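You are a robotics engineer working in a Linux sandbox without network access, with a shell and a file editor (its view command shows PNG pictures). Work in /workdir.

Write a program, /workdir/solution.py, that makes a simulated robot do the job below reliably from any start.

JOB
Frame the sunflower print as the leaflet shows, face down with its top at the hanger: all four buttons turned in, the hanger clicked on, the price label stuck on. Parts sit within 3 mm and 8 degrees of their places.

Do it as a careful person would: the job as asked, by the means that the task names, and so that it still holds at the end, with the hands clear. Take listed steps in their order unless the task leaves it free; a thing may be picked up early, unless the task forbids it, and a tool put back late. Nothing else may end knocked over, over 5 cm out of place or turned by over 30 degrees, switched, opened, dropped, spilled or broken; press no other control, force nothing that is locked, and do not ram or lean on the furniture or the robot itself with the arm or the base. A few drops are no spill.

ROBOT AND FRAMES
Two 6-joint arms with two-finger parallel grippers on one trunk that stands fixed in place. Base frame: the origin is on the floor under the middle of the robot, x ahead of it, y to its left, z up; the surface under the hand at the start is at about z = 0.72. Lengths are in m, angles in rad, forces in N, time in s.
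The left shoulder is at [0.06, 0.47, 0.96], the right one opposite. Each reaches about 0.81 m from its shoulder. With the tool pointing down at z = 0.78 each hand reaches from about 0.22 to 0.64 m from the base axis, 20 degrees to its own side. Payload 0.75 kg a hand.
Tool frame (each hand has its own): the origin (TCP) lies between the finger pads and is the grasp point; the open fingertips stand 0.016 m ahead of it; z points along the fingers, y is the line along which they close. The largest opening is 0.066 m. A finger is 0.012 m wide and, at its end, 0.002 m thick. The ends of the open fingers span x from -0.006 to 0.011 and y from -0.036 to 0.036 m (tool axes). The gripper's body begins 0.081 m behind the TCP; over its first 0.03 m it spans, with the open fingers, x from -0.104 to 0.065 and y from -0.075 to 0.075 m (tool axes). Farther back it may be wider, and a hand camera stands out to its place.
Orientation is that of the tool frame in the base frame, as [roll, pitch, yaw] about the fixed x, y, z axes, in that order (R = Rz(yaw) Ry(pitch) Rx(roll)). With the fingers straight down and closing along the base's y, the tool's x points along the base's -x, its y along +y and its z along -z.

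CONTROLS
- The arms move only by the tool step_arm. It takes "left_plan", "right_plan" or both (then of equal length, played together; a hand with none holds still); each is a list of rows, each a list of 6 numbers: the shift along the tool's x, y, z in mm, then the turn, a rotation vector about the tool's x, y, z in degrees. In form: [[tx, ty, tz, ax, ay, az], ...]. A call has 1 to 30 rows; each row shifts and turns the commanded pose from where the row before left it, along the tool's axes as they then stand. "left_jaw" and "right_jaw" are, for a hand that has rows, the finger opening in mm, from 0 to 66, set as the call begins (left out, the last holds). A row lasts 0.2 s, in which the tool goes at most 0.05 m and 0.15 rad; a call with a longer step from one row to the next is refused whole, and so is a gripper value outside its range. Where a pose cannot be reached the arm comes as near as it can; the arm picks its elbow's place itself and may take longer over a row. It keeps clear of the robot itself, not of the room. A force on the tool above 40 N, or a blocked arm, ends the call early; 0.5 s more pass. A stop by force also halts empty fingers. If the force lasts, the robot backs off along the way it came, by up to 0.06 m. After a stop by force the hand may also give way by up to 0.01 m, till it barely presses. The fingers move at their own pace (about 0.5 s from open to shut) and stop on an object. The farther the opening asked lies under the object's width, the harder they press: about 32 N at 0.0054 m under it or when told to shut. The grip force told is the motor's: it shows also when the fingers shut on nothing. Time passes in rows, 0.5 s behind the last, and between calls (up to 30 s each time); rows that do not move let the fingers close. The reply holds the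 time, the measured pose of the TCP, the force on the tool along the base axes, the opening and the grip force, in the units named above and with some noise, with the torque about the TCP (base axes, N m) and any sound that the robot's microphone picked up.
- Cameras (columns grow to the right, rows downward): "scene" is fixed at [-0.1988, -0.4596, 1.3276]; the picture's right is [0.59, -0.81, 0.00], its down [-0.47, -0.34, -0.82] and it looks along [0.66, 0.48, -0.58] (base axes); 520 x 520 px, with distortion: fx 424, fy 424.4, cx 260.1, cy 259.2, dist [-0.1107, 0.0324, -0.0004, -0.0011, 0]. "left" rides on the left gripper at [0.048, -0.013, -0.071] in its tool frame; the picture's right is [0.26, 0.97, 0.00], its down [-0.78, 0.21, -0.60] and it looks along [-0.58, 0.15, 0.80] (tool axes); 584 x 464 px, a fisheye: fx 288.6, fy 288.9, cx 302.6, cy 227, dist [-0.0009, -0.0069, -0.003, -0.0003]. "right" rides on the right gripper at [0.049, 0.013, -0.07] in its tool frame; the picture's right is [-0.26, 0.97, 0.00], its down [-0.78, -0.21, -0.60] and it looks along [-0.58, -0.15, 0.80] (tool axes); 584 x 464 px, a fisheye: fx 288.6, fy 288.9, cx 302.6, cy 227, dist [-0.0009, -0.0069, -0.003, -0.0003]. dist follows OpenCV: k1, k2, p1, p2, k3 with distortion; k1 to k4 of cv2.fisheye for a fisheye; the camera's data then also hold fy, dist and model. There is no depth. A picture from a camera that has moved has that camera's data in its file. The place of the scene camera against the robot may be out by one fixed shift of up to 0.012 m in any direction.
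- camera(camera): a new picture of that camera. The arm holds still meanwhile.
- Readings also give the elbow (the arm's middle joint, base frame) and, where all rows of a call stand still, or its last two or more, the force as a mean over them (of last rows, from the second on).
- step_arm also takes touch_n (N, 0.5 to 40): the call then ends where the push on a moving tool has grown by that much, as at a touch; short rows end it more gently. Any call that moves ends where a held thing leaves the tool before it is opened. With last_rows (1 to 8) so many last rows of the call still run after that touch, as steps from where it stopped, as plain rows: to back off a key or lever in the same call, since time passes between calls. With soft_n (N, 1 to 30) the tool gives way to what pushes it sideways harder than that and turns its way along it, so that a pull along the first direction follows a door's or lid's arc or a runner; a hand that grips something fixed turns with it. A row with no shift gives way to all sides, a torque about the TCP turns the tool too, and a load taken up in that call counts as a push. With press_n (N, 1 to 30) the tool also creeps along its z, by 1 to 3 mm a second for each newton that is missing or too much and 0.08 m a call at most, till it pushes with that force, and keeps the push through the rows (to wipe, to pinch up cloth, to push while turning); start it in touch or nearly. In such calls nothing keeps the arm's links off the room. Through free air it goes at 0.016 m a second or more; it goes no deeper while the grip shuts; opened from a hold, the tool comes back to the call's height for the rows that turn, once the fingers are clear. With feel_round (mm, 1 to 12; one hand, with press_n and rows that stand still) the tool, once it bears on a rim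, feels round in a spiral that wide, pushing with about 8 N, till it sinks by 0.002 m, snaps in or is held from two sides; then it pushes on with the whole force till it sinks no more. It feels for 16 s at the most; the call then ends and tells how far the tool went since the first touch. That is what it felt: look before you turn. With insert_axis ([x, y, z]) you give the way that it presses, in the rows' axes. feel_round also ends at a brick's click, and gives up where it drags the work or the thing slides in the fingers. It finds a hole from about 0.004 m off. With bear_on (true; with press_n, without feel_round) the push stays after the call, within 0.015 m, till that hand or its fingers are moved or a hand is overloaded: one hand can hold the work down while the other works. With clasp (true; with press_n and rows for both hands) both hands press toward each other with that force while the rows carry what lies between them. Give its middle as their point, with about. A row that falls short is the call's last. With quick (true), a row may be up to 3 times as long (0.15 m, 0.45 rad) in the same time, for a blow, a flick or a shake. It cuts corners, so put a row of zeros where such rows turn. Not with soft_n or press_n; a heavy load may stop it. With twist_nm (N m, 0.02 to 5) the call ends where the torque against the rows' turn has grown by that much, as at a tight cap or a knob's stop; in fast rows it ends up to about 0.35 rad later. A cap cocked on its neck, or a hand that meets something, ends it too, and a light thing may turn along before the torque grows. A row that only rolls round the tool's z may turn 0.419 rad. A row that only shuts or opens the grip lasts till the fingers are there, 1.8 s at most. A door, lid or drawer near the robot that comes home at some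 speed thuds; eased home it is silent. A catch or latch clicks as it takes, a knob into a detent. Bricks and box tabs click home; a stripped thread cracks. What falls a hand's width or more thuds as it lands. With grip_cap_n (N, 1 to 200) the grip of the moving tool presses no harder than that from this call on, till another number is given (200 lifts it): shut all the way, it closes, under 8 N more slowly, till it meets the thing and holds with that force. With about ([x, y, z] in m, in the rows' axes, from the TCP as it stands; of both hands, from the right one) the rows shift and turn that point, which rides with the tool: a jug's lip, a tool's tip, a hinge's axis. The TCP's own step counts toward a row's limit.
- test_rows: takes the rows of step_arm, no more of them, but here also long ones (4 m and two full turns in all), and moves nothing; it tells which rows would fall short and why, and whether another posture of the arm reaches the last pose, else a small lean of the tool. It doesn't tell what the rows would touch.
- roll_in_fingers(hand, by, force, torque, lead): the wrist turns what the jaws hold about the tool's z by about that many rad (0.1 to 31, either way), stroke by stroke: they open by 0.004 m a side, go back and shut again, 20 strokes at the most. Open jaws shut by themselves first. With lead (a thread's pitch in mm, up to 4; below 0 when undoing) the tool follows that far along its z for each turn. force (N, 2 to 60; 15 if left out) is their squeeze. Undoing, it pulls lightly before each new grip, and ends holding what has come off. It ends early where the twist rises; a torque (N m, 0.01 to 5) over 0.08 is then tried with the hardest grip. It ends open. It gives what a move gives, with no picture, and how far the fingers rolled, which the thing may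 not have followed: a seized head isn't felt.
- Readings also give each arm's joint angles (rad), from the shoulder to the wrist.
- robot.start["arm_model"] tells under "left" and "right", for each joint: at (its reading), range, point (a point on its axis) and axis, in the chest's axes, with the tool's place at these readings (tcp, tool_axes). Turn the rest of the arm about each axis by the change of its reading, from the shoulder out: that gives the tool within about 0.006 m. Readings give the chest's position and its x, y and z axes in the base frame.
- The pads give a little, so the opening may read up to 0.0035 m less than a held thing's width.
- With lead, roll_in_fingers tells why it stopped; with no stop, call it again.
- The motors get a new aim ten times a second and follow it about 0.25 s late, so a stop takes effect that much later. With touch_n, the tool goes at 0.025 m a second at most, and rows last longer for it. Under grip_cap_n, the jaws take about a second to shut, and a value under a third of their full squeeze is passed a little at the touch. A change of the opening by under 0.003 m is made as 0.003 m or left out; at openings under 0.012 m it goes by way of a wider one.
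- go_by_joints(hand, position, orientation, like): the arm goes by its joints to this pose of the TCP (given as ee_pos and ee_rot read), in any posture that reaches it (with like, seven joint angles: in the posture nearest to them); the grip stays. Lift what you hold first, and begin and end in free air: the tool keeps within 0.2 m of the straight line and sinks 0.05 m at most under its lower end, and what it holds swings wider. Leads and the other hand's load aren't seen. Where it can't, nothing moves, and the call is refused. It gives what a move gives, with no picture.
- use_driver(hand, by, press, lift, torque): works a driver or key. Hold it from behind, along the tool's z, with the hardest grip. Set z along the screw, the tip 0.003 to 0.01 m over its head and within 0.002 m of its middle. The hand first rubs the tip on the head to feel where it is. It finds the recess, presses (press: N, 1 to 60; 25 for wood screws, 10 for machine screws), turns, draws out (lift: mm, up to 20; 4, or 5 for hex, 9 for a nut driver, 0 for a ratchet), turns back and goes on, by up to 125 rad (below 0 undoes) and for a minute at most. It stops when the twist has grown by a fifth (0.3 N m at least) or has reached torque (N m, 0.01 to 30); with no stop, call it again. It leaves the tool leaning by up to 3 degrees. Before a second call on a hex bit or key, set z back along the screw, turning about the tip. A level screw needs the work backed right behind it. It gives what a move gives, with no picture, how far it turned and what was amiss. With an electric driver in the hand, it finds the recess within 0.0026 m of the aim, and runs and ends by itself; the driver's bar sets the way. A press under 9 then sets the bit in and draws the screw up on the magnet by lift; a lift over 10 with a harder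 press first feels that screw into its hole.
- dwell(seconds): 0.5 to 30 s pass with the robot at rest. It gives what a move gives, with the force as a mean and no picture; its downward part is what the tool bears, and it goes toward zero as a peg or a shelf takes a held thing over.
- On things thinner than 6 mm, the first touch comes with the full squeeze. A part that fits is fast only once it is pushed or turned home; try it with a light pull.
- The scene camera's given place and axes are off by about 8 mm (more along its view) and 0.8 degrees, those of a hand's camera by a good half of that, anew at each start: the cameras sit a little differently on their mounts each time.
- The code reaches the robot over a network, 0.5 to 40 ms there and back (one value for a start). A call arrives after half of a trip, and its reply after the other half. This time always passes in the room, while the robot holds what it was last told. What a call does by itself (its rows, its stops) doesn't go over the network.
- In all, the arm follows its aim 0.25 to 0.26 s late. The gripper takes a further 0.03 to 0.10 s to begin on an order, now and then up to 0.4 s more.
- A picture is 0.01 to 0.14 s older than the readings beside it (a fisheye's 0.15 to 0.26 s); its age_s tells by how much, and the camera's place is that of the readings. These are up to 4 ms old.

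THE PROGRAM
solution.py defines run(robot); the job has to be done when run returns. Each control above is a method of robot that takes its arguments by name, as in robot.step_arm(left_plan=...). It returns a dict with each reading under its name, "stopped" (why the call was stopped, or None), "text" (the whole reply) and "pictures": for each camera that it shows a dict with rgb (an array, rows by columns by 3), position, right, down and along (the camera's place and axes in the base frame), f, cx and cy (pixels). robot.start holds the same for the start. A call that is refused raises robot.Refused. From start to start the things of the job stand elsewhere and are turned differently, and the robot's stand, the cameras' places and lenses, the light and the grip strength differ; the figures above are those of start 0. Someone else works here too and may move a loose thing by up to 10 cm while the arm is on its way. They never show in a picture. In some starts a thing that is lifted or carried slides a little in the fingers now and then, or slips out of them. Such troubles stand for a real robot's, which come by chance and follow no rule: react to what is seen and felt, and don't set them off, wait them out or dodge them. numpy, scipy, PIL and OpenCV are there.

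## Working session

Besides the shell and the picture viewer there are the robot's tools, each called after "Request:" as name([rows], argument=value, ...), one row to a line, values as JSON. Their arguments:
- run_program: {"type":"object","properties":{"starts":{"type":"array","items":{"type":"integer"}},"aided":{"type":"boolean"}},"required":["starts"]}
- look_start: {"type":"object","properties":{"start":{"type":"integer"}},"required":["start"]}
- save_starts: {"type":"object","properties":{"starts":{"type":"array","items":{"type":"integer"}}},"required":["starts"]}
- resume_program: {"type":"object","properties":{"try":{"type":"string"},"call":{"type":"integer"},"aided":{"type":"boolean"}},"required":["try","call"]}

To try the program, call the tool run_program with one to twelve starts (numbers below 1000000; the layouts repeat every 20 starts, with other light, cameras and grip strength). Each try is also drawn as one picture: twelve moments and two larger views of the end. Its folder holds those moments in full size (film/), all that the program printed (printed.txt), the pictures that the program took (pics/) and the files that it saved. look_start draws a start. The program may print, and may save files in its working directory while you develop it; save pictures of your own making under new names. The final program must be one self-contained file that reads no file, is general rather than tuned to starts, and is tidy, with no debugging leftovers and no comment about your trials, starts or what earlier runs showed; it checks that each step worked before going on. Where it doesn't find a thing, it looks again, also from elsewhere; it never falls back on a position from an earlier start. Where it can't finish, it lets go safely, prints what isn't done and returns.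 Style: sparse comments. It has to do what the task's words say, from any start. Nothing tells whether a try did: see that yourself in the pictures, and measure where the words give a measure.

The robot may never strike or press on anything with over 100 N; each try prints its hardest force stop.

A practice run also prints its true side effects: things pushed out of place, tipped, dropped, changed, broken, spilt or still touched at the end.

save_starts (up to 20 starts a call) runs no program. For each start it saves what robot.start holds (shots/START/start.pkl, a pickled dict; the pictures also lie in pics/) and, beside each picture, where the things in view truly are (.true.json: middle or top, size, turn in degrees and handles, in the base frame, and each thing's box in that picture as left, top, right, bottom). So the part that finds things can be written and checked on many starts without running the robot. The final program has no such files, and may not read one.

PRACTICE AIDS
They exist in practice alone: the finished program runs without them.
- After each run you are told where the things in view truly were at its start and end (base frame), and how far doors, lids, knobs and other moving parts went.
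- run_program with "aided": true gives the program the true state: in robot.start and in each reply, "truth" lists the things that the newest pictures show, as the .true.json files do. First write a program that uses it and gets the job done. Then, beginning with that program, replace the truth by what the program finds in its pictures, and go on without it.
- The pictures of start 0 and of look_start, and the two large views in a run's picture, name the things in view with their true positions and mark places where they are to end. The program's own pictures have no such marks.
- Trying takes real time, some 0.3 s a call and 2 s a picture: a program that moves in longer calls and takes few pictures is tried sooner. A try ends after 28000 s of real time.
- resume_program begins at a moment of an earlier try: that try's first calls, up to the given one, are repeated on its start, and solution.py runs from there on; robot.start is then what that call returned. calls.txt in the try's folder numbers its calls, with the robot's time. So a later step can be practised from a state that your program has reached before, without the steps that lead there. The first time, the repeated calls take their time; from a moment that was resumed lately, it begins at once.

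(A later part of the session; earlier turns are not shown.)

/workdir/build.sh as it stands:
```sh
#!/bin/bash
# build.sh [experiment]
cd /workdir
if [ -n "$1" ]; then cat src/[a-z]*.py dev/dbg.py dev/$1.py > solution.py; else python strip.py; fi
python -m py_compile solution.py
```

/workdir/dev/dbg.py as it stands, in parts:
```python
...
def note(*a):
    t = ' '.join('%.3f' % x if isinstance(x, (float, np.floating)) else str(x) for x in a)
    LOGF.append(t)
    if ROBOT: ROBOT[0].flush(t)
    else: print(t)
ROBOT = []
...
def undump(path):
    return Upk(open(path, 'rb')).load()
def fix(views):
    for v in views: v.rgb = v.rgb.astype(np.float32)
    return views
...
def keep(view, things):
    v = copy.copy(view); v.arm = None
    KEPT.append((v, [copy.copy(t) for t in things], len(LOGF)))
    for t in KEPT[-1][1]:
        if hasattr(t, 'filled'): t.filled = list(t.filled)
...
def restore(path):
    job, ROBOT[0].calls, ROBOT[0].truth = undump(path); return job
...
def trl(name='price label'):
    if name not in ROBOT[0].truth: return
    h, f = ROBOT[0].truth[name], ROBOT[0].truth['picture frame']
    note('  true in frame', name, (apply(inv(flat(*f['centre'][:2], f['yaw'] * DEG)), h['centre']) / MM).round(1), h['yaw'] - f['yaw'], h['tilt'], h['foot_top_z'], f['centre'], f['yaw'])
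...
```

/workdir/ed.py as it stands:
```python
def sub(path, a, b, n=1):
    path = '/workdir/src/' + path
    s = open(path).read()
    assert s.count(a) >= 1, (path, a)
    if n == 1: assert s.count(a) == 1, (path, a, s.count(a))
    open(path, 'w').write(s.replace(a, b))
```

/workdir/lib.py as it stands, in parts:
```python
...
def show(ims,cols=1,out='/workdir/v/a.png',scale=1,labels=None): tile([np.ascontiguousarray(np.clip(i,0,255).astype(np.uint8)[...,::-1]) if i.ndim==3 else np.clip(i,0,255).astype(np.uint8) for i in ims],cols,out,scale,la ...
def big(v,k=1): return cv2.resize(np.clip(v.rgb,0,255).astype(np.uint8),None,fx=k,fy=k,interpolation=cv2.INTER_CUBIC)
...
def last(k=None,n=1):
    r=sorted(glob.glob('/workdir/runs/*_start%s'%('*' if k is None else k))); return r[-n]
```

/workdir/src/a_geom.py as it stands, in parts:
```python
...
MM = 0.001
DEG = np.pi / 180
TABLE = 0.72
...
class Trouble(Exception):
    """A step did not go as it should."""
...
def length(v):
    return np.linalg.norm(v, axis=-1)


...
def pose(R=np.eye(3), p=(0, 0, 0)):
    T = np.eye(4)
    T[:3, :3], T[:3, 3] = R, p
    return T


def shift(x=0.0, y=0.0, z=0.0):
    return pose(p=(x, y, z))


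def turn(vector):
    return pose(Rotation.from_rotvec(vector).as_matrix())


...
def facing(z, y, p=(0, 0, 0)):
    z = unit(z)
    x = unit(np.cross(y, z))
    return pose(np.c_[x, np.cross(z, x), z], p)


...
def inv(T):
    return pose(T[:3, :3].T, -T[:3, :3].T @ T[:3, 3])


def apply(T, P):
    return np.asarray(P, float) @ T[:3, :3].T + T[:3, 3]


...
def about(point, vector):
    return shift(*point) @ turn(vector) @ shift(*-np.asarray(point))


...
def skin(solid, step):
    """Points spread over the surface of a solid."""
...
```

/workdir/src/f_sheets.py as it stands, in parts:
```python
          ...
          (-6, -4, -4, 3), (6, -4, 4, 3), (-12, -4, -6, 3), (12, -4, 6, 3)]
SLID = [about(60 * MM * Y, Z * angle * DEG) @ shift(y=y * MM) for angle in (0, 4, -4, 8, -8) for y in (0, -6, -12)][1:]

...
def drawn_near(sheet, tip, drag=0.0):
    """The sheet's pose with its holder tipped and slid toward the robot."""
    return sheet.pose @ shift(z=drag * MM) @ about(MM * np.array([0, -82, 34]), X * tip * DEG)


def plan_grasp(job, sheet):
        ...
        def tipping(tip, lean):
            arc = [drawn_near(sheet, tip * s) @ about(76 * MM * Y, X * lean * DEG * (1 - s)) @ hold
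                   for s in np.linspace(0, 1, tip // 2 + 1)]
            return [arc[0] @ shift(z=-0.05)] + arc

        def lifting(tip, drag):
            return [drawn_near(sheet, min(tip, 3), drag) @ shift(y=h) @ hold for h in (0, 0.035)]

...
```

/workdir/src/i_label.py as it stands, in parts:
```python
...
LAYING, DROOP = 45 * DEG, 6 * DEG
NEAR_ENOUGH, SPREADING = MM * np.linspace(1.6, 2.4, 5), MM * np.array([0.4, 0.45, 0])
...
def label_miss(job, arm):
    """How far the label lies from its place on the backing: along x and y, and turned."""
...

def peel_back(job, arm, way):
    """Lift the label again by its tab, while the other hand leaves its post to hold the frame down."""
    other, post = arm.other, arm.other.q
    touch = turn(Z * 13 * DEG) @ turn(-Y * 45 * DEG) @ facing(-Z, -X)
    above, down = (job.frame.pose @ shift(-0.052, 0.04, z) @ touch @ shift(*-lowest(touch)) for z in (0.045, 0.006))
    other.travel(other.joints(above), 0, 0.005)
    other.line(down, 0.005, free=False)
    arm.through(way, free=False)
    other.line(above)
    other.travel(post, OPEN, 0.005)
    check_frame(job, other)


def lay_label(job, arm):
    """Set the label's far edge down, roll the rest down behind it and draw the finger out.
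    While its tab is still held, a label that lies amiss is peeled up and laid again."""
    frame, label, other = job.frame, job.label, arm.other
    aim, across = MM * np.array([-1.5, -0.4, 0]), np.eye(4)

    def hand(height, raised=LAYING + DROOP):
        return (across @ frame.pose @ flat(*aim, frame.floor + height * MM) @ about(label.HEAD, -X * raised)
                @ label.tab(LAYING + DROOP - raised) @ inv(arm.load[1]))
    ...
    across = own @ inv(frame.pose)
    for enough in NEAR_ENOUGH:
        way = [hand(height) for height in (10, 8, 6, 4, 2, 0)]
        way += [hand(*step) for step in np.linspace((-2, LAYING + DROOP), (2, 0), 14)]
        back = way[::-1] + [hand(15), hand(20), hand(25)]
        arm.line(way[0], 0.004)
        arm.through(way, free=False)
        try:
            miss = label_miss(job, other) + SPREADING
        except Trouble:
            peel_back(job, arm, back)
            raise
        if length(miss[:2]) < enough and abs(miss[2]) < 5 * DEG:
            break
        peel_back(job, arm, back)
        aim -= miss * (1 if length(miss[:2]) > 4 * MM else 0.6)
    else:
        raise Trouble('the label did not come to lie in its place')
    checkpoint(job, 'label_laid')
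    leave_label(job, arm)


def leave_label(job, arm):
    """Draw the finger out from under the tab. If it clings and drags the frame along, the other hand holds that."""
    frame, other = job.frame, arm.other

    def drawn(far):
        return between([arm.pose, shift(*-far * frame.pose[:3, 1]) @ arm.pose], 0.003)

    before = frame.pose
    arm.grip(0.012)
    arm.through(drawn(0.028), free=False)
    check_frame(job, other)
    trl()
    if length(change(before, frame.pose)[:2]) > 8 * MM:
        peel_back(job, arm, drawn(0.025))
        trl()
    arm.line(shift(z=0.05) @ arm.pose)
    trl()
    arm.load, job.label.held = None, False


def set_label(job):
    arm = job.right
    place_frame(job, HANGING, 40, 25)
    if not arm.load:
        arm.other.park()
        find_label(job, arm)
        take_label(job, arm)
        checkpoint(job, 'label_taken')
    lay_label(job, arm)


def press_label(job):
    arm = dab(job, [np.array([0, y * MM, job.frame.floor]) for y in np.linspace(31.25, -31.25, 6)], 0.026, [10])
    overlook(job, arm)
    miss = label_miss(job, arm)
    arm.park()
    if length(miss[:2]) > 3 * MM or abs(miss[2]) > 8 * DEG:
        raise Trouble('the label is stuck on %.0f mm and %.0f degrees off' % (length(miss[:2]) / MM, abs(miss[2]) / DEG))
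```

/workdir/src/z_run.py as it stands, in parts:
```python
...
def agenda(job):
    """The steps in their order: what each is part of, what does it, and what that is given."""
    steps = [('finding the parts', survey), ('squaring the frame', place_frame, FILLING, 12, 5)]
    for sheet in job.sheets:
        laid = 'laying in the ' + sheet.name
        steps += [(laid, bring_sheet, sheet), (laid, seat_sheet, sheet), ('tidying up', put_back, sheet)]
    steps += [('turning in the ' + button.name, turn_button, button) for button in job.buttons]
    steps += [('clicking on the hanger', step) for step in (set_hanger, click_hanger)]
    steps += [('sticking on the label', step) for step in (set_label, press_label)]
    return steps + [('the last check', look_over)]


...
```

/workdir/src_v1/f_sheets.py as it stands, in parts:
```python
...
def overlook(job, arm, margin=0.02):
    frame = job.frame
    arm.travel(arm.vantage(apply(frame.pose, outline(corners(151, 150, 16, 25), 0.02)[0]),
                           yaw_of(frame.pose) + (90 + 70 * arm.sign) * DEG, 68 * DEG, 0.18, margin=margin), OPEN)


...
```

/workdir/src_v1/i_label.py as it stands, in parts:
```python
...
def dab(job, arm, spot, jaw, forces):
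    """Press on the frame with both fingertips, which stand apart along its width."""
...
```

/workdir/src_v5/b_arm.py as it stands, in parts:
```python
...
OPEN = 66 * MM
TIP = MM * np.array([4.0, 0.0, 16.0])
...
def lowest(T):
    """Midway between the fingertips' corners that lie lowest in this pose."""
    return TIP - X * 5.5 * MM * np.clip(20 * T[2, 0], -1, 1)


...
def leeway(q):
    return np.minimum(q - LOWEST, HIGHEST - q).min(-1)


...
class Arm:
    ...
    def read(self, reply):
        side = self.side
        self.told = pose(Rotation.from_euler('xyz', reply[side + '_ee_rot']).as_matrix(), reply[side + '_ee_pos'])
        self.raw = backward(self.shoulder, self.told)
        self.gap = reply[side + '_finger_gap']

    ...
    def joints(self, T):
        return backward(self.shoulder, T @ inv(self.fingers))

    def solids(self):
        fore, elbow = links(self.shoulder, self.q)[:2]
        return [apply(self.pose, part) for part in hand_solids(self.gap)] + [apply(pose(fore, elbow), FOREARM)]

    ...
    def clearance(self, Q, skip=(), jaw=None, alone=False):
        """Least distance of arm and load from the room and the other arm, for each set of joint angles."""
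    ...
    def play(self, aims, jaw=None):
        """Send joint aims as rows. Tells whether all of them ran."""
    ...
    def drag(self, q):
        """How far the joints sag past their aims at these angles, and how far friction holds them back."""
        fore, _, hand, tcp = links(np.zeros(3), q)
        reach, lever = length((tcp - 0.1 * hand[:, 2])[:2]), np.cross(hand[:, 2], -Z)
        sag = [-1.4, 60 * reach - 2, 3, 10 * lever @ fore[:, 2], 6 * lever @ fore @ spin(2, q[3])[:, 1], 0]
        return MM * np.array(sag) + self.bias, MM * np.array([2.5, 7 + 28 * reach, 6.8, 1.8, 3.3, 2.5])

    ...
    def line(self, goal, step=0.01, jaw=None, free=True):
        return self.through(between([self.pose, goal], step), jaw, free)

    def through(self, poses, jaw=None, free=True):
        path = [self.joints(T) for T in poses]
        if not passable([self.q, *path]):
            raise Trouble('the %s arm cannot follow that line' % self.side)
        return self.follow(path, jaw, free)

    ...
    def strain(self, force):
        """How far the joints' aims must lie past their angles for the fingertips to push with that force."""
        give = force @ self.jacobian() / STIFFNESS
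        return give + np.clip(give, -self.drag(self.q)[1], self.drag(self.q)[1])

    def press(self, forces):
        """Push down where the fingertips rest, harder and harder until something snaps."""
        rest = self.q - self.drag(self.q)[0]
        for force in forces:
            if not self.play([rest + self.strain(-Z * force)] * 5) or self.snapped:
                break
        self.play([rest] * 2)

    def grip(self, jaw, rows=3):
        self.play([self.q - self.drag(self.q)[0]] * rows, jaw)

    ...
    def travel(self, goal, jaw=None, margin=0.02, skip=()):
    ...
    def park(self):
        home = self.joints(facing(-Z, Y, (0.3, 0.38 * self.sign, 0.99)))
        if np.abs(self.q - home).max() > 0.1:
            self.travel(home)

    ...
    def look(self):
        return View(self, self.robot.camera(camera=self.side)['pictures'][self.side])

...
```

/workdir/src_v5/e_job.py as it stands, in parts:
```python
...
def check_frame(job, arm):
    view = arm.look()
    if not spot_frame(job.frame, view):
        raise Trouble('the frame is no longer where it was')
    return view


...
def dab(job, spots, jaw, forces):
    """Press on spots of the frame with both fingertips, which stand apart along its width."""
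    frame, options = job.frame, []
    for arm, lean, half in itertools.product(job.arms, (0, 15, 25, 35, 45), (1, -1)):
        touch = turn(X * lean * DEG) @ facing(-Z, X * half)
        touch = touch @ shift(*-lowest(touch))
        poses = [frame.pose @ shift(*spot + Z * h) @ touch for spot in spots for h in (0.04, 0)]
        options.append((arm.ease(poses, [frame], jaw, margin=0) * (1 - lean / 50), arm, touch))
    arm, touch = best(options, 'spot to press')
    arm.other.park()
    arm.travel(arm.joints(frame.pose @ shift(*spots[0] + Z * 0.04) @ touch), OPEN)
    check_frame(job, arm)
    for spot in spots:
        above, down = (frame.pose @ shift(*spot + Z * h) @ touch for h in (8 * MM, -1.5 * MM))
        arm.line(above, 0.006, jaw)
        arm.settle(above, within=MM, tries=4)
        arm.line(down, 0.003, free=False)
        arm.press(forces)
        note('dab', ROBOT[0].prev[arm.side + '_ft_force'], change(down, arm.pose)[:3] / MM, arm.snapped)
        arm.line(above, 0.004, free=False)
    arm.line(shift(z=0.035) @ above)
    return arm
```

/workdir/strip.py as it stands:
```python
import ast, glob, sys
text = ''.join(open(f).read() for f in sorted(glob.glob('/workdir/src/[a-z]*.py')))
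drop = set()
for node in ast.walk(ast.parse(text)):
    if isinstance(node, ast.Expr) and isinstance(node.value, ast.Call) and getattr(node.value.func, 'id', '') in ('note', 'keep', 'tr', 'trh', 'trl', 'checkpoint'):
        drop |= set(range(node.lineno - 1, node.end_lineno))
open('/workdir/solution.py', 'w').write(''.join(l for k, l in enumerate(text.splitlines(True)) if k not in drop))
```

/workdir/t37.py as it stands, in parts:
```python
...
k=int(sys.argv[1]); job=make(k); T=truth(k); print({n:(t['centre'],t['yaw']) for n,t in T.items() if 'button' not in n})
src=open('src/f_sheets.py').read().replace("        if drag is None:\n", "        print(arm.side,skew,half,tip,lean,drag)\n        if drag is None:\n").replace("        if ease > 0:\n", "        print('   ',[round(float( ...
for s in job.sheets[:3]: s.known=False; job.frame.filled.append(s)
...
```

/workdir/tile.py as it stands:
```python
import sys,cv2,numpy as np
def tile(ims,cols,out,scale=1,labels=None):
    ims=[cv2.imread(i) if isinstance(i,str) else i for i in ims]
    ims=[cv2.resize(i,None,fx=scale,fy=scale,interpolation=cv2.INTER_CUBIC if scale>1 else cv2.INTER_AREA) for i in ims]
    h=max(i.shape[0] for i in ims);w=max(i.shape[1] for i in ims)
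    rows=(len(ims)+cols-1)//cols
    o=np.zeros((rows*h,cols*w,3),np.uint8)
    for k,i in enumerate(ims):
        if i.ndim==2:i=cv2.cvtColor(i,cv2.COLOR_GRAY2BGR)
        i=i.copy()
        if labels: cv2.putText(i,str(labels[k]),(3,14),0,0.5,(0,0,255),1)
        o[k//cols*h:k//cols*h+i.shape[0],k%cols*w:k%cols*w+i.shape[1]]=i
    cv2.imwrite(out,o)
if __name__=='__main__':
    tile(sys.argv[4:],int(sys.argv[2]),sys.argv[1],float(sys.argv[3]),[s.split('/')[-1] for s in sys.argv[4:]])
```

```bash
cd /workdir && cat lib.py | head -30; cat > t68.py <<'EOF'
from lib import *
job, calls, truth = undump('runs/083_start196/label_laid.pkl')
arm, frame = job.right, job.frame
T = inv(frame.pose) @ arm.pose
print(T.round(3), apply(T, TIP) / MM, frame.floor / MM, arm.q, leeway(arm.q))
print('slope', np.arcsin(-T[2, 2]) / DEG)
tip = apply(T, TIP)
for more in (0, 10, 20, 30, 40):
    G = frame.pose @ shift(0, -0.005, frame.floor + 0.002 - tip[2]) @ about(tip, -X * more * DEG) @ T
    q = arm.joints(G); print(more, np.arcsin(-(inv(frame.pose) @ G)[2, 2]) / DEG, q.round(2), leeway(q).round(2), arm.clearance(q, [frame], 0.012, True))
EOF
./build.sh peek; python t68.py
```

```text
import glob
for _f in sorted(glob.glob('/workdir/src/[a-z]*.py'))+['/workdir/dev/dbg.py']: exec(compile(open(_f).read(),_f,'exec'))
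from tile import tile
def show(ims,cols=1,out='/workdir/v/a.png',scale=1,labels=None): tile([np.ascontiguousarray(np.clip(i,0,255).astype(np.uint8)[...,::-1]) if i.ndim==3 else np.clip(i,0,255).astype(np.uint8) for i in ims],cols,out,scale,labels)
def big(v,k=1): return cv2.resize(np.clip(v.rgb,0,255).astype(np.uint8),None,fx=k,fy=k,interpolation=cv2.INTER_CUBIC)
def draw(im,uv,col=(255,0,0),k=1):
    for u,v in uv:
        if np.isfinite(u) and abs(u)<3000 and abs(v)<3000: cv2.circle(im,(int(round(((u+.5)*k-.5)*8)),int(round(((v+.5)*k-.5)*8))),5,col,-1,cv2.LINE_AA,3)
    return im
def over(v,things,k=2,crop=True,pad=25):
    im=big(v,k); U=[]
    for t,col in zip(things,[(255,0,0),(0,0,255),(0,255,0),(255,0,255),(0,255,255)]*3):
        eye=apply(inv(t.pose),v.pose[:3,3]); P=t.edges(eye)[0]
        if not len(P): continue
        P=P[~shadowed(P,eye,t.solids)]; uv=v.project(apply(t.pose,P)); U.append(uv); draw(im,uv[v.sees(uv)],col,k)
    if crop:
        U=np.concatenate(U); a=np.maximum((U.min(0)-pad)*k,0).astype(int); b=((U.max(0)+pad)*k).astype(int); im=im[a[1]:b[1],a[0]:b[0]]
    return im
def last(k=None,n=1):
    r=sorted(glob.glob('/workdir/runs/*_start%s'%('*' if k is None else k))); return r[-n]
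[[ 1.     0.009  0.024 -0.005]
 [ 0.002 -0.958  0.288 -0.029]
 [ 0.025 -0.287 -0.957  0.043]
 [ 0.     0.     0.     1.   ]] [ -0.5489 -24.2358  27.7838] 14.700000000000001 [ 0.9494  1.0613  0.8366 -0.2519  1.0594 -0.5256] 0.08867798826662354
slope 73.23053546127723
0 73.23053546127674 [ 0.96  1.07  0.86 -0.26  1.03 -0.51] 0.08 [-0.0308]
10 83.14998911737777 [ 0.91  1.19  0.58 -0.08  1.27 -0.66] -0.04 [-0.0376]
20 86.45130971912486 [ 0.86  1.38  0.2   0.06  1.58 -0.73] -0.4 [-0.0425]
30 76.64984053354372 [ 0.82  1.39  0.2   0.19  1.69 -0.77] -0.4 [-0.0452]
40 66.67999669195159 [ 0.78  1.41  0.2   0.3   1.81 -0.79] -0.4 [-0.0449]
```

```bash
cd /workdir && cat > dev/rel.py <<'EOF'
@experiment
def run(robot):
    job = restore('/workdir/runs/083_start196/label_laid.pkl'); arm, frame = job.right, job.frame
    def see(what):
        note(what, (apply(inv(frame.pose) @ arm.pose, TIP) / MM).round(1), arm.gap / MM); keep(arm.other.look(), []); trl()
    see('start')
    lower = np.sign((inv(frame.pose) @ arm.pose)[1, 1]) * -1
    T = arm.pose
    jaw = 0.02
    G = T @ shift(y=-lower * jaw / 2)
    arm.line(G, 0.003, jaw, free=False); see('opened')
    tip = TIP + Y * lower * jaw / 2
    for a in (20, 40):
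        arm.line(G @ about(tip, Z * a * DEG), 0.003, free=False); see('twist %d' % a)
    arm.line(shift(*-0.02 * frame.pose[:3, 1]) @ arm.pose, 0.003, free=False); see('drawn')
    arm.line(shift(z=0.05) @ arm.pose); see('lifted')
EOF
./build.sh rel; grep -c . runs/083_start196/calls.txt
```

```text
431
```

Request:
resume_program(try="083_start196", call=420, aided=true)

```text
start 196: the program ran to its end; ended at 891 s after 11 calls; force stops 0; side effects: framing label is still touched; picture: runs/086_start196/film.png
truly, at the start (base frame, m): picture frame middle [0.399, -0.059, 0.728], turned -91.0 degrees; glass pane middle [0.465, 0.305, 0.802], turned -79.0 degrees; window mat middle [0.481, -0.313, 0.802], turned -97.0 degrees; sunflower print middle [0.579, 0.359, 0.802], turned -87.0 degrees; backing board middle [0.613, -0.28, 0.802], turned -55.0 degrees; price label middle [0.294, -0.341, 0.795], turned -66.0 degrees; picture hanger middle [0.383, 0.189, 0.725], turned 18.0 degrees; label feeder middle [0.335, -0.322, 0.757], turned -66.0 degrees; left turn button middle [0.401, 0.002, 0.741], turned to 0.0 degrees (shut 0.0, open 90.0); sheet holder middle [0.479, -0.313, 0.731], turned -97.0 degrees; bottom turn button middle [0.485, -0.039, 0.741], turned to 0.0 degrees (shut 0.0, open 90.0); top turn button middle [0.313, -0.11, 0.741], turned to 0.0 degrees (shut 0.0, open 90.0); right turn button middle [0.396, -0.119, 0.741], turned to 0.0 degrees (shut 0.0, open 90.0); hanger block middle [0.34, 0.29, 0.729], turned -90.0 degrees; sheet holder middle [0.467, 0.305, 0.731], turned -79.0 degrees; sheet holder middle [0.613, -0.28, 0.731], turned -55.0 degrees
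truly, at the end (base frame, m): picture frame middle [0.47, 0.007, 0.728], turned -94.0 degrees; sunflower print middle [0.471, 0.007, 0.731], turned -94.0 degrees; backing board middle [0.469, 0.007, 0.733], turned -94.0 degrees; price label middle [0.432, 0.013, 0.773], turned -118.0 degrees; picture hanger middle [0.378, 0.014, 0.738], turned 86.0 degrees; top turn button middle [0.391, -0.029, 0.741], turned to 90.0 degrees (shut 0.0, open 90.0); right turn button middle [0.454, -0.042, 0.741], turned to 90.0 degrees (shut 0.0, open 90.0); left turn button middle [0.485, 0.057, 0.741], turned to 90.0 degrees (shut 0.0, open 90.0); bottom turn button middle [0.546, 0.012, 0.741], turned to 90.0 degrees (shut 0.0, open 90.0); framing leaflet middle [0.759, 0.131, 0.853], turned -94.0 degrees; sheet holder middle [0.467, 0.305, 0.731], turned -79.0 degrees; hanger block middle [0.34, 0.29, 0.729], turned -90.0 degrees; sheet holder middle [0.582, 0.359, 0.731], turned -87.0 degrees; sheet holder middle [0.477, -0.313, 0.731], turned -97.0 degrees; label feeder middle [0.334, -0.322, 0.757], turned -66.0 degrees; sheet holder middle [0.609, -0.281, 0.731], turned -55.0 degrees
truly, parts that move: left turn button turns from 0 (shut) to 90 (open) degrees: 0 at the start, 0 to 90 on the way, 90 at the end; bottom turn button turns from 0 (shut) to 90 (open) degrees: 0 at the start, 0 to 90 on the way, 90 at the end; top turn button turns from 0 (shut) to 90 (open) degrees: 0 at the start, 0 to 90 on the way, 90 at the end; right turn button turns from 0 (shut) to 90 (open) degrees: 0 at the start, 0 to 90 on the way, 90 at the end
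```

```bash
cd /workdir && cut -c1-200 runs/086_start196/notes.txt; rm -f v/a.png; python - <<'EOF'
from lib import *
K = undump('runs/086_start196/kept.pkl')
ims=[big(fix([v])[0],2)[200:760,250:950] for v,_,_ in K]
show(ims,3,scale=0.7)
EOF
```

```text
[420 875s] start [ -0.5 -24.2  27.8] 0.000
[421 875s]   true in frame price label [-1.  2. 25.] 0.000 3 [0.735, 0.755] [0.474, 0.006, 0.728] -89.000
[422 876s] opened [ -3.  -16.3  29.4] 20.300
[423 876s]   true in frame price label [-0.9  3.  24. ] 0.000 2 [0.735, 0.754] [0.47, 0.008, 0.728] -89.000
[424 881s] twist 20 [ -0.9 -18.8  29.3] 20.000
[425 881s]   true in frame price label [ 5.   0.3 26. ] -14.000 7 [0.735, 0.756] [0.471, 0.007, 0.728] -93.000
[426 886s]   moved price label [0.471, 0.002, 0.746] -107.0 -> [0.451, 0.007, 0.756] -119.0 tilt 49
[426 886s] twist 40 [ -8.6 -32.   29.5] 18.700
[427 886s]   true in frame price label [  1.3 -19.   36. ] -25.000 49 [0.735, 0.778] [0.47, 0.007, 0.728] -94.000
[428 888s]   moved price label [0.451, 0.007, 0.756] -119.0 -> [0.44, 0.007, 0.747] -119.0 tilt 11
[428 888s] drawn [ -9.5 -50.2  30.6] 20.000
[429 888s]   true in frame price label [  2.1 -29.9  27. ] -25.000 11 [0.735, 0.759] [0.47, 0.007, 0.728] -94.000
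[430 891s]   moved price label [0.44, 0.007, 0.747] -119.0 -> [0.432, 0.013, 0.773] -118.0 tilt 50
[430 891s] lifted [-10.9 -51.   76.3] 20.000
[431 891s]   true in frame price label [ -3.3 -38.3  53. ] -24.000 50 [0.74, 0.805] [0.47, 0.007, 0.728] -94.000
[431 891s] dumped kept
[431 891s] dumped lags
```

View /workdir/v/a.png

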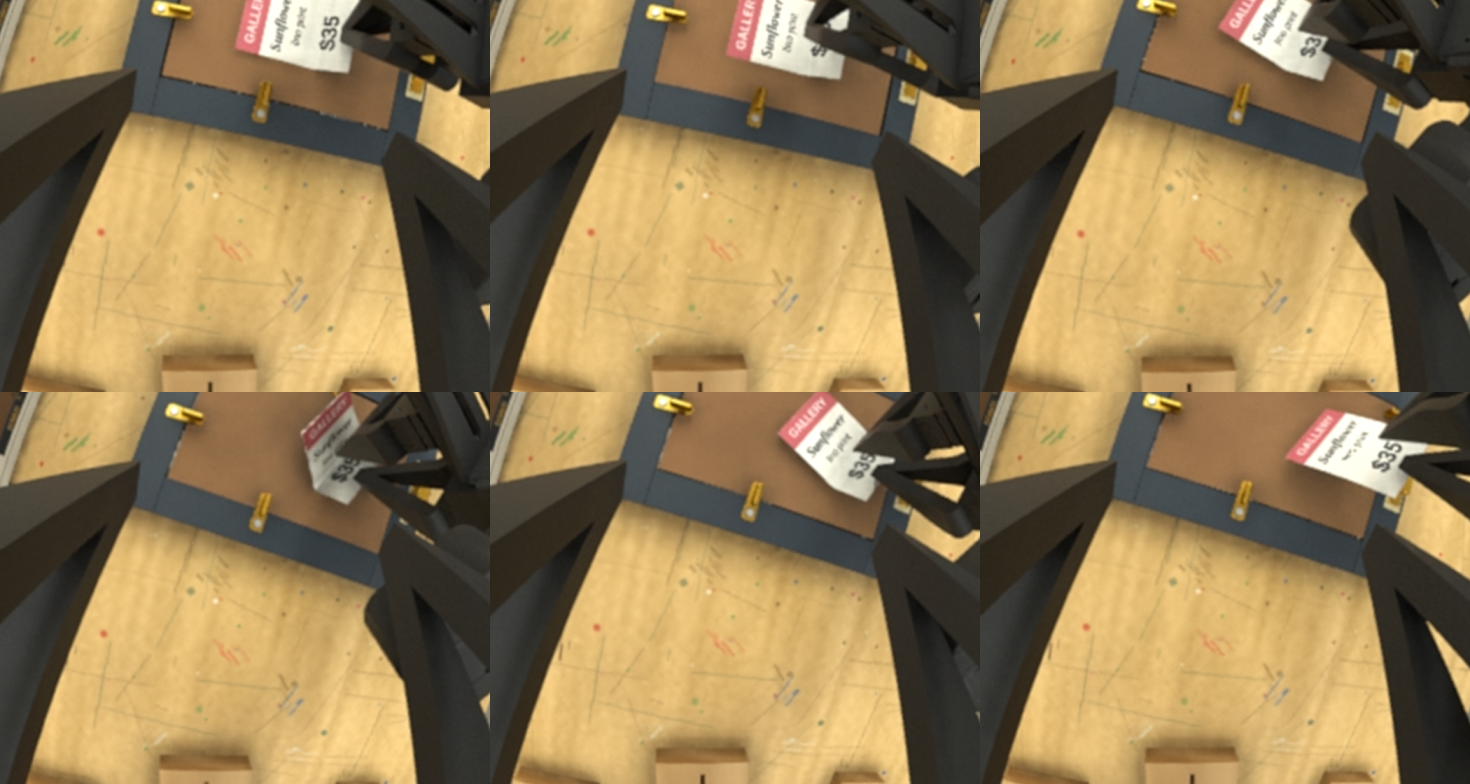

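```bash
cd /workdir && cat > t68.py <<'EOF'
from lib import *
job, calls, truth = undump('runs/083_start196/label_laid.pkl')
arm, frame, other = job.right, job.frame, job.left
T = inv(frame.pose) @ arm.pose
tip = apply(T, TIP)
dense = lambda a: np.concatenate([skin(p, 0.006) for p in a.solids()])
for slope in (45, 35, 28):
    G = frame.pose @ about(tip, X * (73 - slope) * DEG) @ T
    q = arm.joints(G); arm.raw = q - arm.offset; arm.gap = 0.012
    P = dense(arm); Pf = apply(inv(frame.pose), P)
    print('slope', slope, q.round(2), leeway(q).round(2), arm.clearance(q, [frame], 0.012, True), 'lowest', Pf[:, 2].min())
    tree = cKDTree(P); out = []
    other.gap = 0
    for x, y, yaw, lean, z in itertools.product((-18,), (30,), range(-45, 30, 10), (30, 40, 45, 50, 55, 60), (-X, X, Y, -Y)):
        touch = turn(Z * yaw * DEG) @ turn(-Y * lean * DEG) @ facing(-Z, z)
        D = frame.pose @ shift(x * MM, y * MM, frame.floor) @ touch @ shift(*-lowest(touch))
        q = other.joints(D)
        if leeway(q) < 0.02: continue
        other.raw = q - other.offset
        Q = dense(other)
        out.append((tree.query(Q)[0].min(), yaw, lean, z.tolist(), leeway(q).round(2), (Q[:, 2].min() - TABLE).round(3), other.clearance(q, [frame], 0, True).round(3)))
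    for o in sorted(out, key=lambda o: -o[0])[:6]: print('  ', o)
EOF
python t68.py
```

```text
slope 45 [ 1.09  0.99  1.19 -1.01  0.81  0.2 ] 0.16 [0.0061] lowest 0.02202895764369417
   (np.float64(0.04565950829916551), -5, 55, [-1.0, -0.0, -0.0], np.float64(0.03), np.float64(0.017), array([0.017]))
   (np.float64(0.039076436074370106), -5, 50, [-1.0, -0.0, -0.0], np.float64(0.04), np.float64(0.017), array([0.017]))
   (np.float64(0.03428497830640263), -5, 60, [0.0, 1.0, 0.0], np.float64(0.03), np.float64(0.018), array([0.018]))
   (np.float64(0.03392571342306625), -5, 55, [-0.0, -1.0, -0.0], np.float64(0.04), np.float64(-0.003), array([-0.003]))
   (np.float64(0.03288290379520514), -5, 55, [0.0, 1.0, 0.0], np.float64(0.05), np.float64(0.018), array([0.018]))
   (np.float64(0.032732230229986274), -5, 50, [-0.0, -1.0, -0.0], np.float64(0.05), np.float64(0.009), array([0.009]))
slope 35 [ 1.13  1.02  1.23 -1.28  0.87  0.47] 0.13 [0.017] lowest 0.021138633417225994
   (np.float64(0.04668773124177241), -5, 55, [-1.0, -0.0, -0.0], np.float64(0.03), np.float64(0.017), array([0.017]))
   (np.float64(0.046006784573223644), -5, 50, [-1.0, -0.0, -0.0], np.float64(0.04), np.float64(0.017), array([0.017]))
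   (np.float64(0.04511286580855606), -5, 60, [0.0, 1.0, 0.0], np.float64(0.03), np.float64(0.018), array([0.018]))
   (np.float64(0.04489816251482151), -5, 55, [-0.0, -1.0, -0.0], np.float64(0.04), np.float64(-0.003), array([-0.003]))
   (np.float64(0.044169704010063156), -5, 55, [0.0, 1.0, 0.0], np.float64(0.05), np.float64(0.018), array([0.018]))
   (np.float64(0.04396447300160505), 5, 60, [-1.0, -0.0, -0.0], np.float64(0.09), np.float64(0.007), array([0.007]))
slope 28 [ 1.16  1.06  1.24 -1.43  0.94  0.61] 0.09 [0.0087] lowest 0.007004298102426643
   (np.float64(0.04748379789033473), -5, 55, [-1.0, -0.0, -0.0], np.float64(0.03), np.float64(0.017), array([0.017]))
   (np.float64(0.04680635969712544), -5, 50, [-1.0, -0.0, -0.0], np.float64(0.04), np.float64(0.017), array([0.017]))
   (np.float64(0.04631655033198465), 5, 60, [-1.0, -0.0, -0.0], np.float64(0.09), np.float64(0.007), array([0.007]))
   (np.float64(0.046078172374338186), -5, 45, [-1.0, -0.0, -0.0], np.float64(0.04), np.float64(0.017), array([0.017]))
   (np.float64(0.045858452049241515), -5, 60, [0.0, 1.0, 0.0], np.float64(0.03), np.float64(0.018), array([0.018]))
   (np.float64(0.04559967229658533), -5, 55, [-0.0, -1.0, -0.0], np.float64(0.04), np.float64(-0.003), array([-0.003]))
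```

```bash
cd /workdir && cat ed.py && python - <<'EOF'
from ed import sub
s = open('src/i_label.py').read()
a = s.index('def peel_back'); b = s.index('def lay_label')
s = s[:a] + '''@contextmanager
def held_down(job, arm, x, y):
    """The hand leaves its post for a while to press on this spot of the backing."""
    post, touch = arm.q, turn(Z * 13 * DEG) @ turn(-Y * 45 * DEG) @ facing(-Z, -X)
    above, down = (job.frame.pose @ shift(x * MM, y * MM, z) @ touch @ shift(*-lowest(touch)) for z in (0.045, 0.006))
    arm.travel(arm.joints(above), 0, 0.005)
    arm.line(down, 0.005, free=False)
    yield
    arm.line(above)
    arm.travel(post, OPEN, 0.005)
    check_frame(job, arm)


''' + s[b:]
a = s.index('def leave_label'); b = s.index('def set_label')
s = s[:a] + '''def leave_label(job, arm):
    """Draw the finger out from under the tab, to which it clings, while the other hand holds the label's head."""
    across, along = job.frame.pose[:3, 0], job.frame.pose[:3, 1]
    steeper = np.arcsin(-arm.pose[2, 2]) - LAYING
    if steeper > 8 * DEG:
        arm.line(about(apply(arm.pose, TIP), across * steeper) @ arm.pose, 0.003, free=False)
    with held_down(job, arm.other, -12, 28):
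        note('holding', ROBOT[0].last['left_ft_force'])
        trl()
        arm.grip(0.012)
        arm.line(shift(*-0.028 * along) @ arm.pose, 0.003, free=False)
        trl()
        arm.load, job.label.held = None, False
        arm.line(shift(z=0.05) @ arm.pose)
    trl()


''' + s[b:]
open('src/i_label.py', 'w').write(s)
sub('i_label.py', '''        except Trouble:
            peel_back(job, arm, back)
            raise
        if length(miss[:2]) < enough and abs(miss[2]) < 5 * DEG:
            break
        peel_back(job, arm, back)
''', '''        except Trouble:
            miss = None
        if miss is not None and length(miss[:2]) < enough and abs(miss[2]) < 5 * DEG:
            break
        with held_down(job, other, -52, 40):
            arm.through(back, free=False)
        if miss is None:
            raise Trouble('the label does not lie on the backing')
''')
EOF
head -22 src/a_geom.py; grep -n "def about" -A4 src/a_geom.py; grep -n "def between" -A8 src/a_geom.py
```

```text
def sub(path, a, b, n=1):
    path = '/workdir/src/' + path
    s = open(path).read()
    assert s.count(a) >= 1, (path, a)
    if n == 1: assert s.count(a) == 1, (path, a, s.count(a))
    open(path, 'w').write(s.replace(a, b))
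"""Frame the sunflower print with two arms, guided by the cameras on their hands."""
import itertools
from contextlib import suppress

import cv2
import numpy as np
from scipy.sparse.csgraph import dijkstra
from scipy.spatial import cKDTree
from scipy.spatial.transform import Rotation

MM = 0.001
DEG = np.pi / 180
TABLE = 0.72
X, Y, Z = np.eye(3)


class Trouble(Exception):
    """A step did not go as it should."""


# ---------------------------------------------------------------- geometry

95:def about(point, vector):
96-    return shift(*point) @ turn(vector) @ shift(*-np.asarray(point))
97-
98-
99-def adjoint(T):
85:def between(poses, step):
86-    """Poses at even steps along straight lines through the given ones."""
87-    way = []
88-    for a, b in zip(poses, poses[1:]):
89-        whole = change(a, b)
90-        n = int(max(length(whole[:3]), 0.15 * length(whole[3:])) / step) + 1
91-        way += [nudge(a, whole * (k + 1) / n) for k in range(n)]
92-    return way
93-
```

```bash
cd /workdir && python - <<'EOF'
from ed import sub
sub('a_geom.py', 'from contextlib import suppress', 'from contextlib import contextmanager, suppress')
sub('i_label.py', '''        try:
            miss = label_miss(job, other) + SPREADING
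        except Trouble:
            miss = None
        if miss is not None and length(miss[:2]) < enough and abs(miss[2]) < 5 * DEG:
            break
        with held_down(job, other, -52, 40):
            arm.through(back, free=False)
        if miss is None:
            raise Trouble('the label does not lie on the backing')
''', '''        try:
            miss = label_miss(job, other) + SPREADING
            if length(miss[:2]) < enough and abs(miss[2]) < 5 * DEG:
                break
        except Trouble:
            peel_back(job, arm, back)
            raise
        peel_back(job, arm, back)
''')
sub('i_label.py', '''def lay_label(job, arm):''', '''def peel_back(job, arm, way):
    """Lift the label again by its tab, while the other hand holds the frame down."""
    with held_down(job, arm.other, -52, 40):
        arm.through(way, free=False)


def lay_label(job, arm):''')
sub('i_label.py', '''    leave_label(job, arm)

''', '''    leave_label(job, arm)
    label_miss(job, other)

''')
sub('i_label.py', '''    arm = dab(job, [np.array([0, y * MM, job.frame.floor]) for y in np.linspace(31.25, -31.25, 6)], 0.026, [10])
    overlook(job, arm)
    miss = label_miss(job, arm)
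    arm.park()
''', '''    dab(job, [np.array([0, y * MM, job.frame.floor]) for y in np.linspace(31.25, -31.25, 6)], 0.026, [10]).park()


def check_label(job):
    arm = job.right
    overlook(job, arm)
    miss = label_miss(job, arm)
    arm.park()
''')
sub('z_run.py', '(set_label, press_label)', '(set_label, press_label, check_label)')
# sheets
sub('f_sheets.py', '''            arc = [drawn_near(sheet, tip * s) @ about(76 * MM * Y, X * lean * DEG * (1 - s)) @ hold
                   for s in np.linspace(0, 1, tip // 2 + 1)]
            return [arc[0] @ shift(z=-0.05)] + arc
''', '''            arc = [drawn_near(sheet, tip * (1 - s)) @ about(76 * MM * Y, X * lean * DEG * s) @ shift(y=0.014 * s) @ hold
                   for s in np.linspace(0, 1, tip // 2 + 1)[::-1]]
            return [arc[0] @ shift(z=-0.05)] + arc
''')
sub('f_sheets.py', 'for h in (0, 0.035)]', 'for h in (0, 0.049)]')
sub('f_sheets.py', 'for y in (0, -6, -12)][1:]', 'for y in (0, -7, -14, -21)][1:]')
EOF
cat > dev/rel.py <<'EOF'
@experiment
def run(robot):
    job = restore('/workdir/runs/083_start196/label_laid.pkl'); arm = job.right
    leave_label(job, arm); label_miss(job, arm.other)
    press_label(job); check_label(job)
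EOF
./build.sh rel
```

```text
(no output)
```

Request:
resume_program(try="083_start196", call=420, aided=true)

```text
start 196: the program ran to its end; ended at 903 s after 10 calls; force stops 0; side effects: framing label is still touched; picture: runs/087_start196/film.png
truly, at the start (base frame, m): picture frame middle [0.399, -0.059, 0.728], turned -91.0 degrees; glass pane middle [0.465, 0.305, 0.802], turned -79.0 degrees; window mat middle [0.481, -0.313, 0.802], turned -97.0 degrees; sunflower print middle [0.579, 0.359, 0.802], turned -87.0 degrees; backing board middle [0.613, -0.28, 0.802], turned -55.0 degrees; price label middle [0.294, -0.341, 0.795], turned -66.0 degrees; picture hanger middle [0.383, 0.189, 0.725], turned 18.0 degrees; label feeder middle [0.335, -0.322, 0.757], turned -66.0 degrees; left turn button middle [0.401, 0.002, 0.741], turned to 0.0 degrees (shut 0.0, open 90.0); sheet holder middle [0.479, -0.313, 0.731], turned -97.0 degrees; bottom turn button middle [0.485, -0.039, 0.741], turned to 0.0 degrees (shut 0.0, open 90.0); top turn button middle [0.313, -0.11, 0.741], turned to 0.0 degrees (shut 0.0, open 90.0); right turn button middle [0.396, -0.119, 0.741], turned to 0.0 degrees (shut 0.0, open 90.0); hanger block middle [0.34, 0.29, 0.729], turned -90.0 degrees; sheet holder middle [0.467, 0.305, 0.731], turned -79.0 degrees; sheet holder middle [0.613, -0.28, 0.731], turned -55.0 degrees
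truly, at the end (base frame, m): picture frame middle [0.445, 0.003, 0.728], turned -89.0 degrees; sunflower print middle [0.445, 0.003, 0.731], turned -89.0 degrees; backing board middle [0.444, 0.002, 0.733], turned -89.0 degrees; price label middle [0.443, 0.005, 0.778], turned -89.0 degrees; picture hanger middle [0.353, 0.001, 0.738], turned 91.0 degrees; right turn button middle [0.434, -0.048, 0.741], turned to 90.0 degrees (shut 0.0, open 90.0); top turn button middle [0.37, -0.041, 0.741], turned to 90.0 degrees (shut 0.0, open 90.0); left turn button middle [0.456, 0.054, 0.741], turned to 90.0 degrees (shut 0.0, open 90.0); bottom turn button middle [0.52, 0.015, 0.741], turned to 90.0 degrees (shut 0.0, open 90.0); framing leaflet middle [0.759, 0.131, 0.853], turned -94.0 degrees; sheet holder middle [0.467, 0.305, 0.731], turned -79.0 degrees; hanger block middle [0.34, 0.29, 0.729], turned -90.0 degrees; sheet holder middle [0.582, 0.359, 0.731], turned -87.0 degrees; sheet holder middle [0.477, -0.313, 0.731], turned -97.0 degrees; label feeder middle [0.334, -0.322, 0.757], turned -66.0 degrees; sheet holder middle [0.609, -0.281, 0.731], turned -55.0 degrees
truly, parts that move: left turn button turns from 0 (shut) to 90 (open) degrees: 0 at the start, 0 to 90 on the way, 90 at the end; bottom turn button turns from 0 (shut) to 90 (open) degrees: 0 at the start, 0 to 90 on the way, 90 at the end; top turn button turns from 0 (shut) to 90 (open) degrees: 0 at the start, 0 to 90 on the way, 90 at the end; right turn button turns from 0 (shut) to 90 (open) degrees: 0 at the start, 0 to 90 on the way, 90 at the end
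```

```bash
cd /workdir && cut -c1-200 runs/087_start196/notes.txt
```

```text
[423 890s] holding [3.1, -1.8, 0.7]
[423 890s]   true in frame price label [-1.  1. 23.] -1.000 19 [0.735, 0.751] [0.475, 0.006, 0.728] -89.000
[425 894s]   moved picture frame [0.473, 0.006, 0.728] -89.0 -> [0.446, 0.004, 0.728] -89.0 tilt 0
[425 894s]   moved sunflower print [0.473, 0.006, 0.731] -89.0 -> [0.446, 0.004, 0.731] -89.0 tilt 0
[425 894s]   moved backing board [0.472, 0.006, 0.734] -89.0 -> [0.446, 0.003, 0.733] -89.0 tilt 0
[425 894s]   moved price label [0.472, 0.007, 0.741] -90.0 -> [0.445, 0.004, 0.739] -89.0 tilt 2
[425 894s]   moved picture hanger [0.381, 0.005, 0.738] 91.0 -> [0.355, 0.002, 0.738] 91.0 tilt 0
[425 894s]   true in frame price label [-0. -1. 19.] 0.000 2 [0.735, 0.744] [0.446, 0.004, 0.728] -89.000
[426 896s]   moved price label [0.445, 0.004, 0.739] -89.0 -> [0.444, 0.004, 0.778] -89.0 tilt 21
[429 903s] frame 0.932 [0.53, 0.85] [452.9117  -3.2974 720.4279] -89.124
[429 903s]   true in frame price label [-2. -2. 58.] 0.000 21 [0.764, 0.791] [0.445, 0.003, 0.728] -89.000
[430 903s] frame 0.931 [0.86, 0.86] [452.7449  -3.2287 720.4477] -89.137
[430 903s] label miss 0.483 [  7.6585 -12.4853] 4.572
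[430 903s]   true in frame price label [-2. -2. 58.] 0.000 21 [0.764, 0.791] [0.445, 0.003, 0.728] -89.000
[430 903s] CRASH Trouble the label does not lie on the backing [('label_miss', 1970)]
[430 903s] dumped kept
[430 903s] dumped lags
```

```bash
cd /workdir && python - <<'EOF'
from ed import sub
sub('b_arm.py', '''        """Push down where the fingertips rest, harder and harder until something snaps."""
        rest = self.q - self.drag(self.q)[0]
        for force in forces:
            if not self.play([rest + self.strain(-Z * force)] * 5) or self.snapped:
                break
        self.play([rest] * 2)
''', '''        """Push down where the fingertips rest, harder and harder until something snaps, and keep pushing."""
        rest = self.q - self.drag(self.q)[0]
        for force in forces:
            if not self.play([rest + self.strain(-Z * force)] * 5) or self.snapped:
                break
''')
sub('e_job.py', '''arm.snapped)
        arm.line(above, 0.004, free=False)''', '''arm.snapped)
        arm.grip(jaw, 2)
        arm.line(above, 0.004, free=False)''')
sub('i_label.py', '''    above, down = (job.frame.pose @ shift(x * MM, y * MM, z) @ touch @ shift(*-lowest(touch)) for z in (0.045, 0.006))
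    arm.travel(arm.joints(above), 0, 0.005)
    arm.line(down, 0.005, free=False)
    yield
''', '''    above, down = (job.frame.pose @ shift(x * MM, y * MM, z) @ touch @ shift(*-lowest(touch)) for z in (0.045, 0.009))
    arm.travel(arm.joints(above), 0, 0.005)
    arm.line(down, 0.005, free=False)
    arm.press([10])
    note('held', apply(inv(job.frame.pose) @ arm.pose, TIP) / MM); keep(arm.look(), []); keep(arm.other.look(), [])
    yield
''')
EOF
./build.sh rel
```

```text
(no output)
```

Request:
resume_program(try="083_start196", call=420, aided=true)

```text
start 196: the program ran to its end; ended at 1001 s after 76 calls; force stops 1, the hardest at 40 N; side effects: framing label is still touched; picture: runs/088_start196/film.png
truly, at the start (base frame, m): picture frame middle [0.399, -0.059, 0.728], turned -91.0 degrees; glass pane middle [0.465, 0.305, 0.802], turned -79.0 degrees; window mat middle [0.481, -0.313, 0.802], turned -97.0 degrees; sunflower print middle [0.579, 0.359, 0.802], turned -87.0 degrees; backing board middle [0.613, -0.28, 0.802], turned -55.0 degrees; price label middle [0.294, -0.341, 0.795], turned -66.0 degrees; picture hanger middle [0.383, 0.189, 0.725], turned 18.0 degrees; label feeder middle [0.335, -0.322, 0.757], turned -66.0 degrees; left turn button middle [0.401, 0.002, 0.741], turned to 0.0 degrees (shut 0.0, open 90.0); sheet holder middle [0.479, -0.313, 0.731], turned -97.0 degrees; bottom turn button middle [0.485, -0.039, 0.741], turned to 0.0 degrees (shut 0.0, open 90.0); top turn button middle [0.313, -0.11, 0.741], turned to 0.0 degrees (shut 0.0, open 90.0); right turn button middle [0.396, -0.119, 0.741], turned to 0.0 degrees (shut 0.0, open 90.0); hanger block middle [0.34, 0.29, 0.729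], turned -90.0 degrees; sheet holder middle [0.467, 0.305, 0.731], turned -79.0 degrees; sheet holder middle [0.613, -0.28, 0.731], turned -55.0 degrees
truly, at the end (base frame, m): picture frame middle [0.442, 0.02, 0.728], turned -80.0 degrees; sunflower print middle [0.442, 0.019, 0.731], turned -80.0 degrees; backing board middle [0.441, 0.02, 0.733], turned -80.0 degrees; price label middle [0.495, -0.051, 0.83], turned 115.0 degrees; picture hanger middle [0.352, 0.003, 0.738], turned 100.0 degrees; right turn button middle [0.44, -0.033, 0.741], turned to 90.0 degrees (shut 0.0, open 90.0); top turn button middle [0.375, -0.035, 0.741], turned to 90.0 degrees (shut 0.0, open 90.0); bottom turn button middle [0.515, 0.043, 0.741], turned to 89.0 degrees (shut 0.0, open 90.0); left turn button middle [0.445, 0.072, 0.741], turned to 90.0 degrees (shut 0.0, open 90.0); sheet holder middle [0.477, -0.313, 0.731], turned -97.0 degrees; sheet holder middle [0.609, -0.281, 0.731], turned -55.0 degrees; hanger block middle [0.34, 0.29, 0.729], turned -90.0 degrees; label feeder middle [0.334, -0.322, 0.757], turned -66.0 degrees; sheet holder middle [0.467, 0.305, 0.731], turned -79.0 degrees; framing leaflet middle [0.759, 0.131, 0.853], turned -94.0 degrees; sheet holder middle [0.582, 0.359, 0.731], turned -87.0 degrees
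truly, parts that move: left turn button turns from 0 (shut) to 90 (open) degrees: 0 at the start, 0 to 90 on the way, 90 at the end; bottom turn button turns from 0 (shut) to 90 (open) degrees: 0 at the start, 0 to 90 on the way, 89 at the end; top turn button turns from 0 (shut) to 90 (open) degrees: 0 at the start, 0 to 90 on the way, 90 at the end; right turn button turns from 0 (shut) to 90 (open) degrees: 0 at the start, 0 to 90 on the way, 90 at the end
```

```bash
cd /workdir && cut -c1-200 runs/088_start196/notes.txt | grep -v moved
```

```text
[424 891s] held [-11.954   27.5927  12.6517]
[426 891s] holding [12.5, -9.7, 11.5]
[426 891s]   true in frame price label [ 1.  2. 23.] 0.000 17 [0.735, 0.75] [0.474, 0.007, 0.728] -89.000
[428 895s]   true in frame price label [ 2. -0. 20.] 0.000 4 [0.735, 0.744] [0.461, -0.002, 0.728] -89.000
[429 897s] STOPPED stopped in row 7 (right hand): the force on the tool passed its limit at 40 N (the readings are from after the stop); the commanded pose is now the me
[433 905s] frame 0.934 [0.6, 0.79] [463.099  -14.02   720.6804] -89.651
[433 905s]   true in frame price label [ 2.  2. 27.] 1.000 37 [0.735, 0.759] [0.455, -0.008, 0.728] -89.000
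[434 905s] frame 0.938 [0.79, 0.79] [463.0948 -14.0543 720.6336] -89.660
[434 905s] label miss 0.677 [ 3.8164 -0.9648] 3.582
[434 905s]   true in frame price label [ 2.  2. 27.] 1.000 37 [0.735, 0.759] [0.455, -0.008, 0.728] -89.000
[434 905s] best spot to press 0.150
[437 918s] frame 0.868 [0.28, 0.61] [453.391  -14.4114 721.6772] -89.028
[442 924s] settle 4.022
[444 927s] dab [-0.9, -0.1, 6.7] [  8.273   -3.1992 -10.3649] True
[451 935s] settle 3.546
[453 938s] dab [0.9, 2.0, 10.5] [  7.9096  -1.9766 -10.531 ] True
[460 946s] settle 3.694
[462 949s] dab [-3.6, -5.3, 13.0] [  6.5837  -0.818  -10.6943] True
[469 957s] settle 3.513
[471 960s] dab [-7.2, -14.0, 8.6] [  6.8926  -1.1944 -10.6368] True
[478 967s] settle 3.553
[480 971s] dab [-2.2, -4.0, 10.5] [  7.2906  -1.9399 -10.2552] True
[487 978s] settle 3.729
[489 982s] dab [-5.5, -8.9, 14.7] [  6.0179  -2.0283 -10.7024] True
[496 1001s] frame 0.724 [0.24, 0.59] [450.8886  13.5416 721.204 ] -80.160
[496 1001s] label miss 0.121 [ 11.4354 -15.3248] 10.080
[496 1001s]   true in frame price label [ 79.1  39.9 110. ] 195.000 69 [0.789, 0.871] [0.442, 0.02, 0.728] -80.000
[496 1001s] CRASH Trouble the label does not lie on the backing [('check_label', 2069), ('label_miss', 1970)]
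[496 1001s] dumped kept
[496 1001s] dumped lags
```

```bash
cd /workdir && rm -f v/a.png; python - <<'EOF'
from lib import *
K = undump('runs/088_start196/kept.pkl')
print(len(K))
ims=[big(fix([v])[0],1.4) for v,_,_ in [K[i] for i in (0,1,4,-1)]]
show(ims,2,scale=1)
EOF
```

```text
8
```

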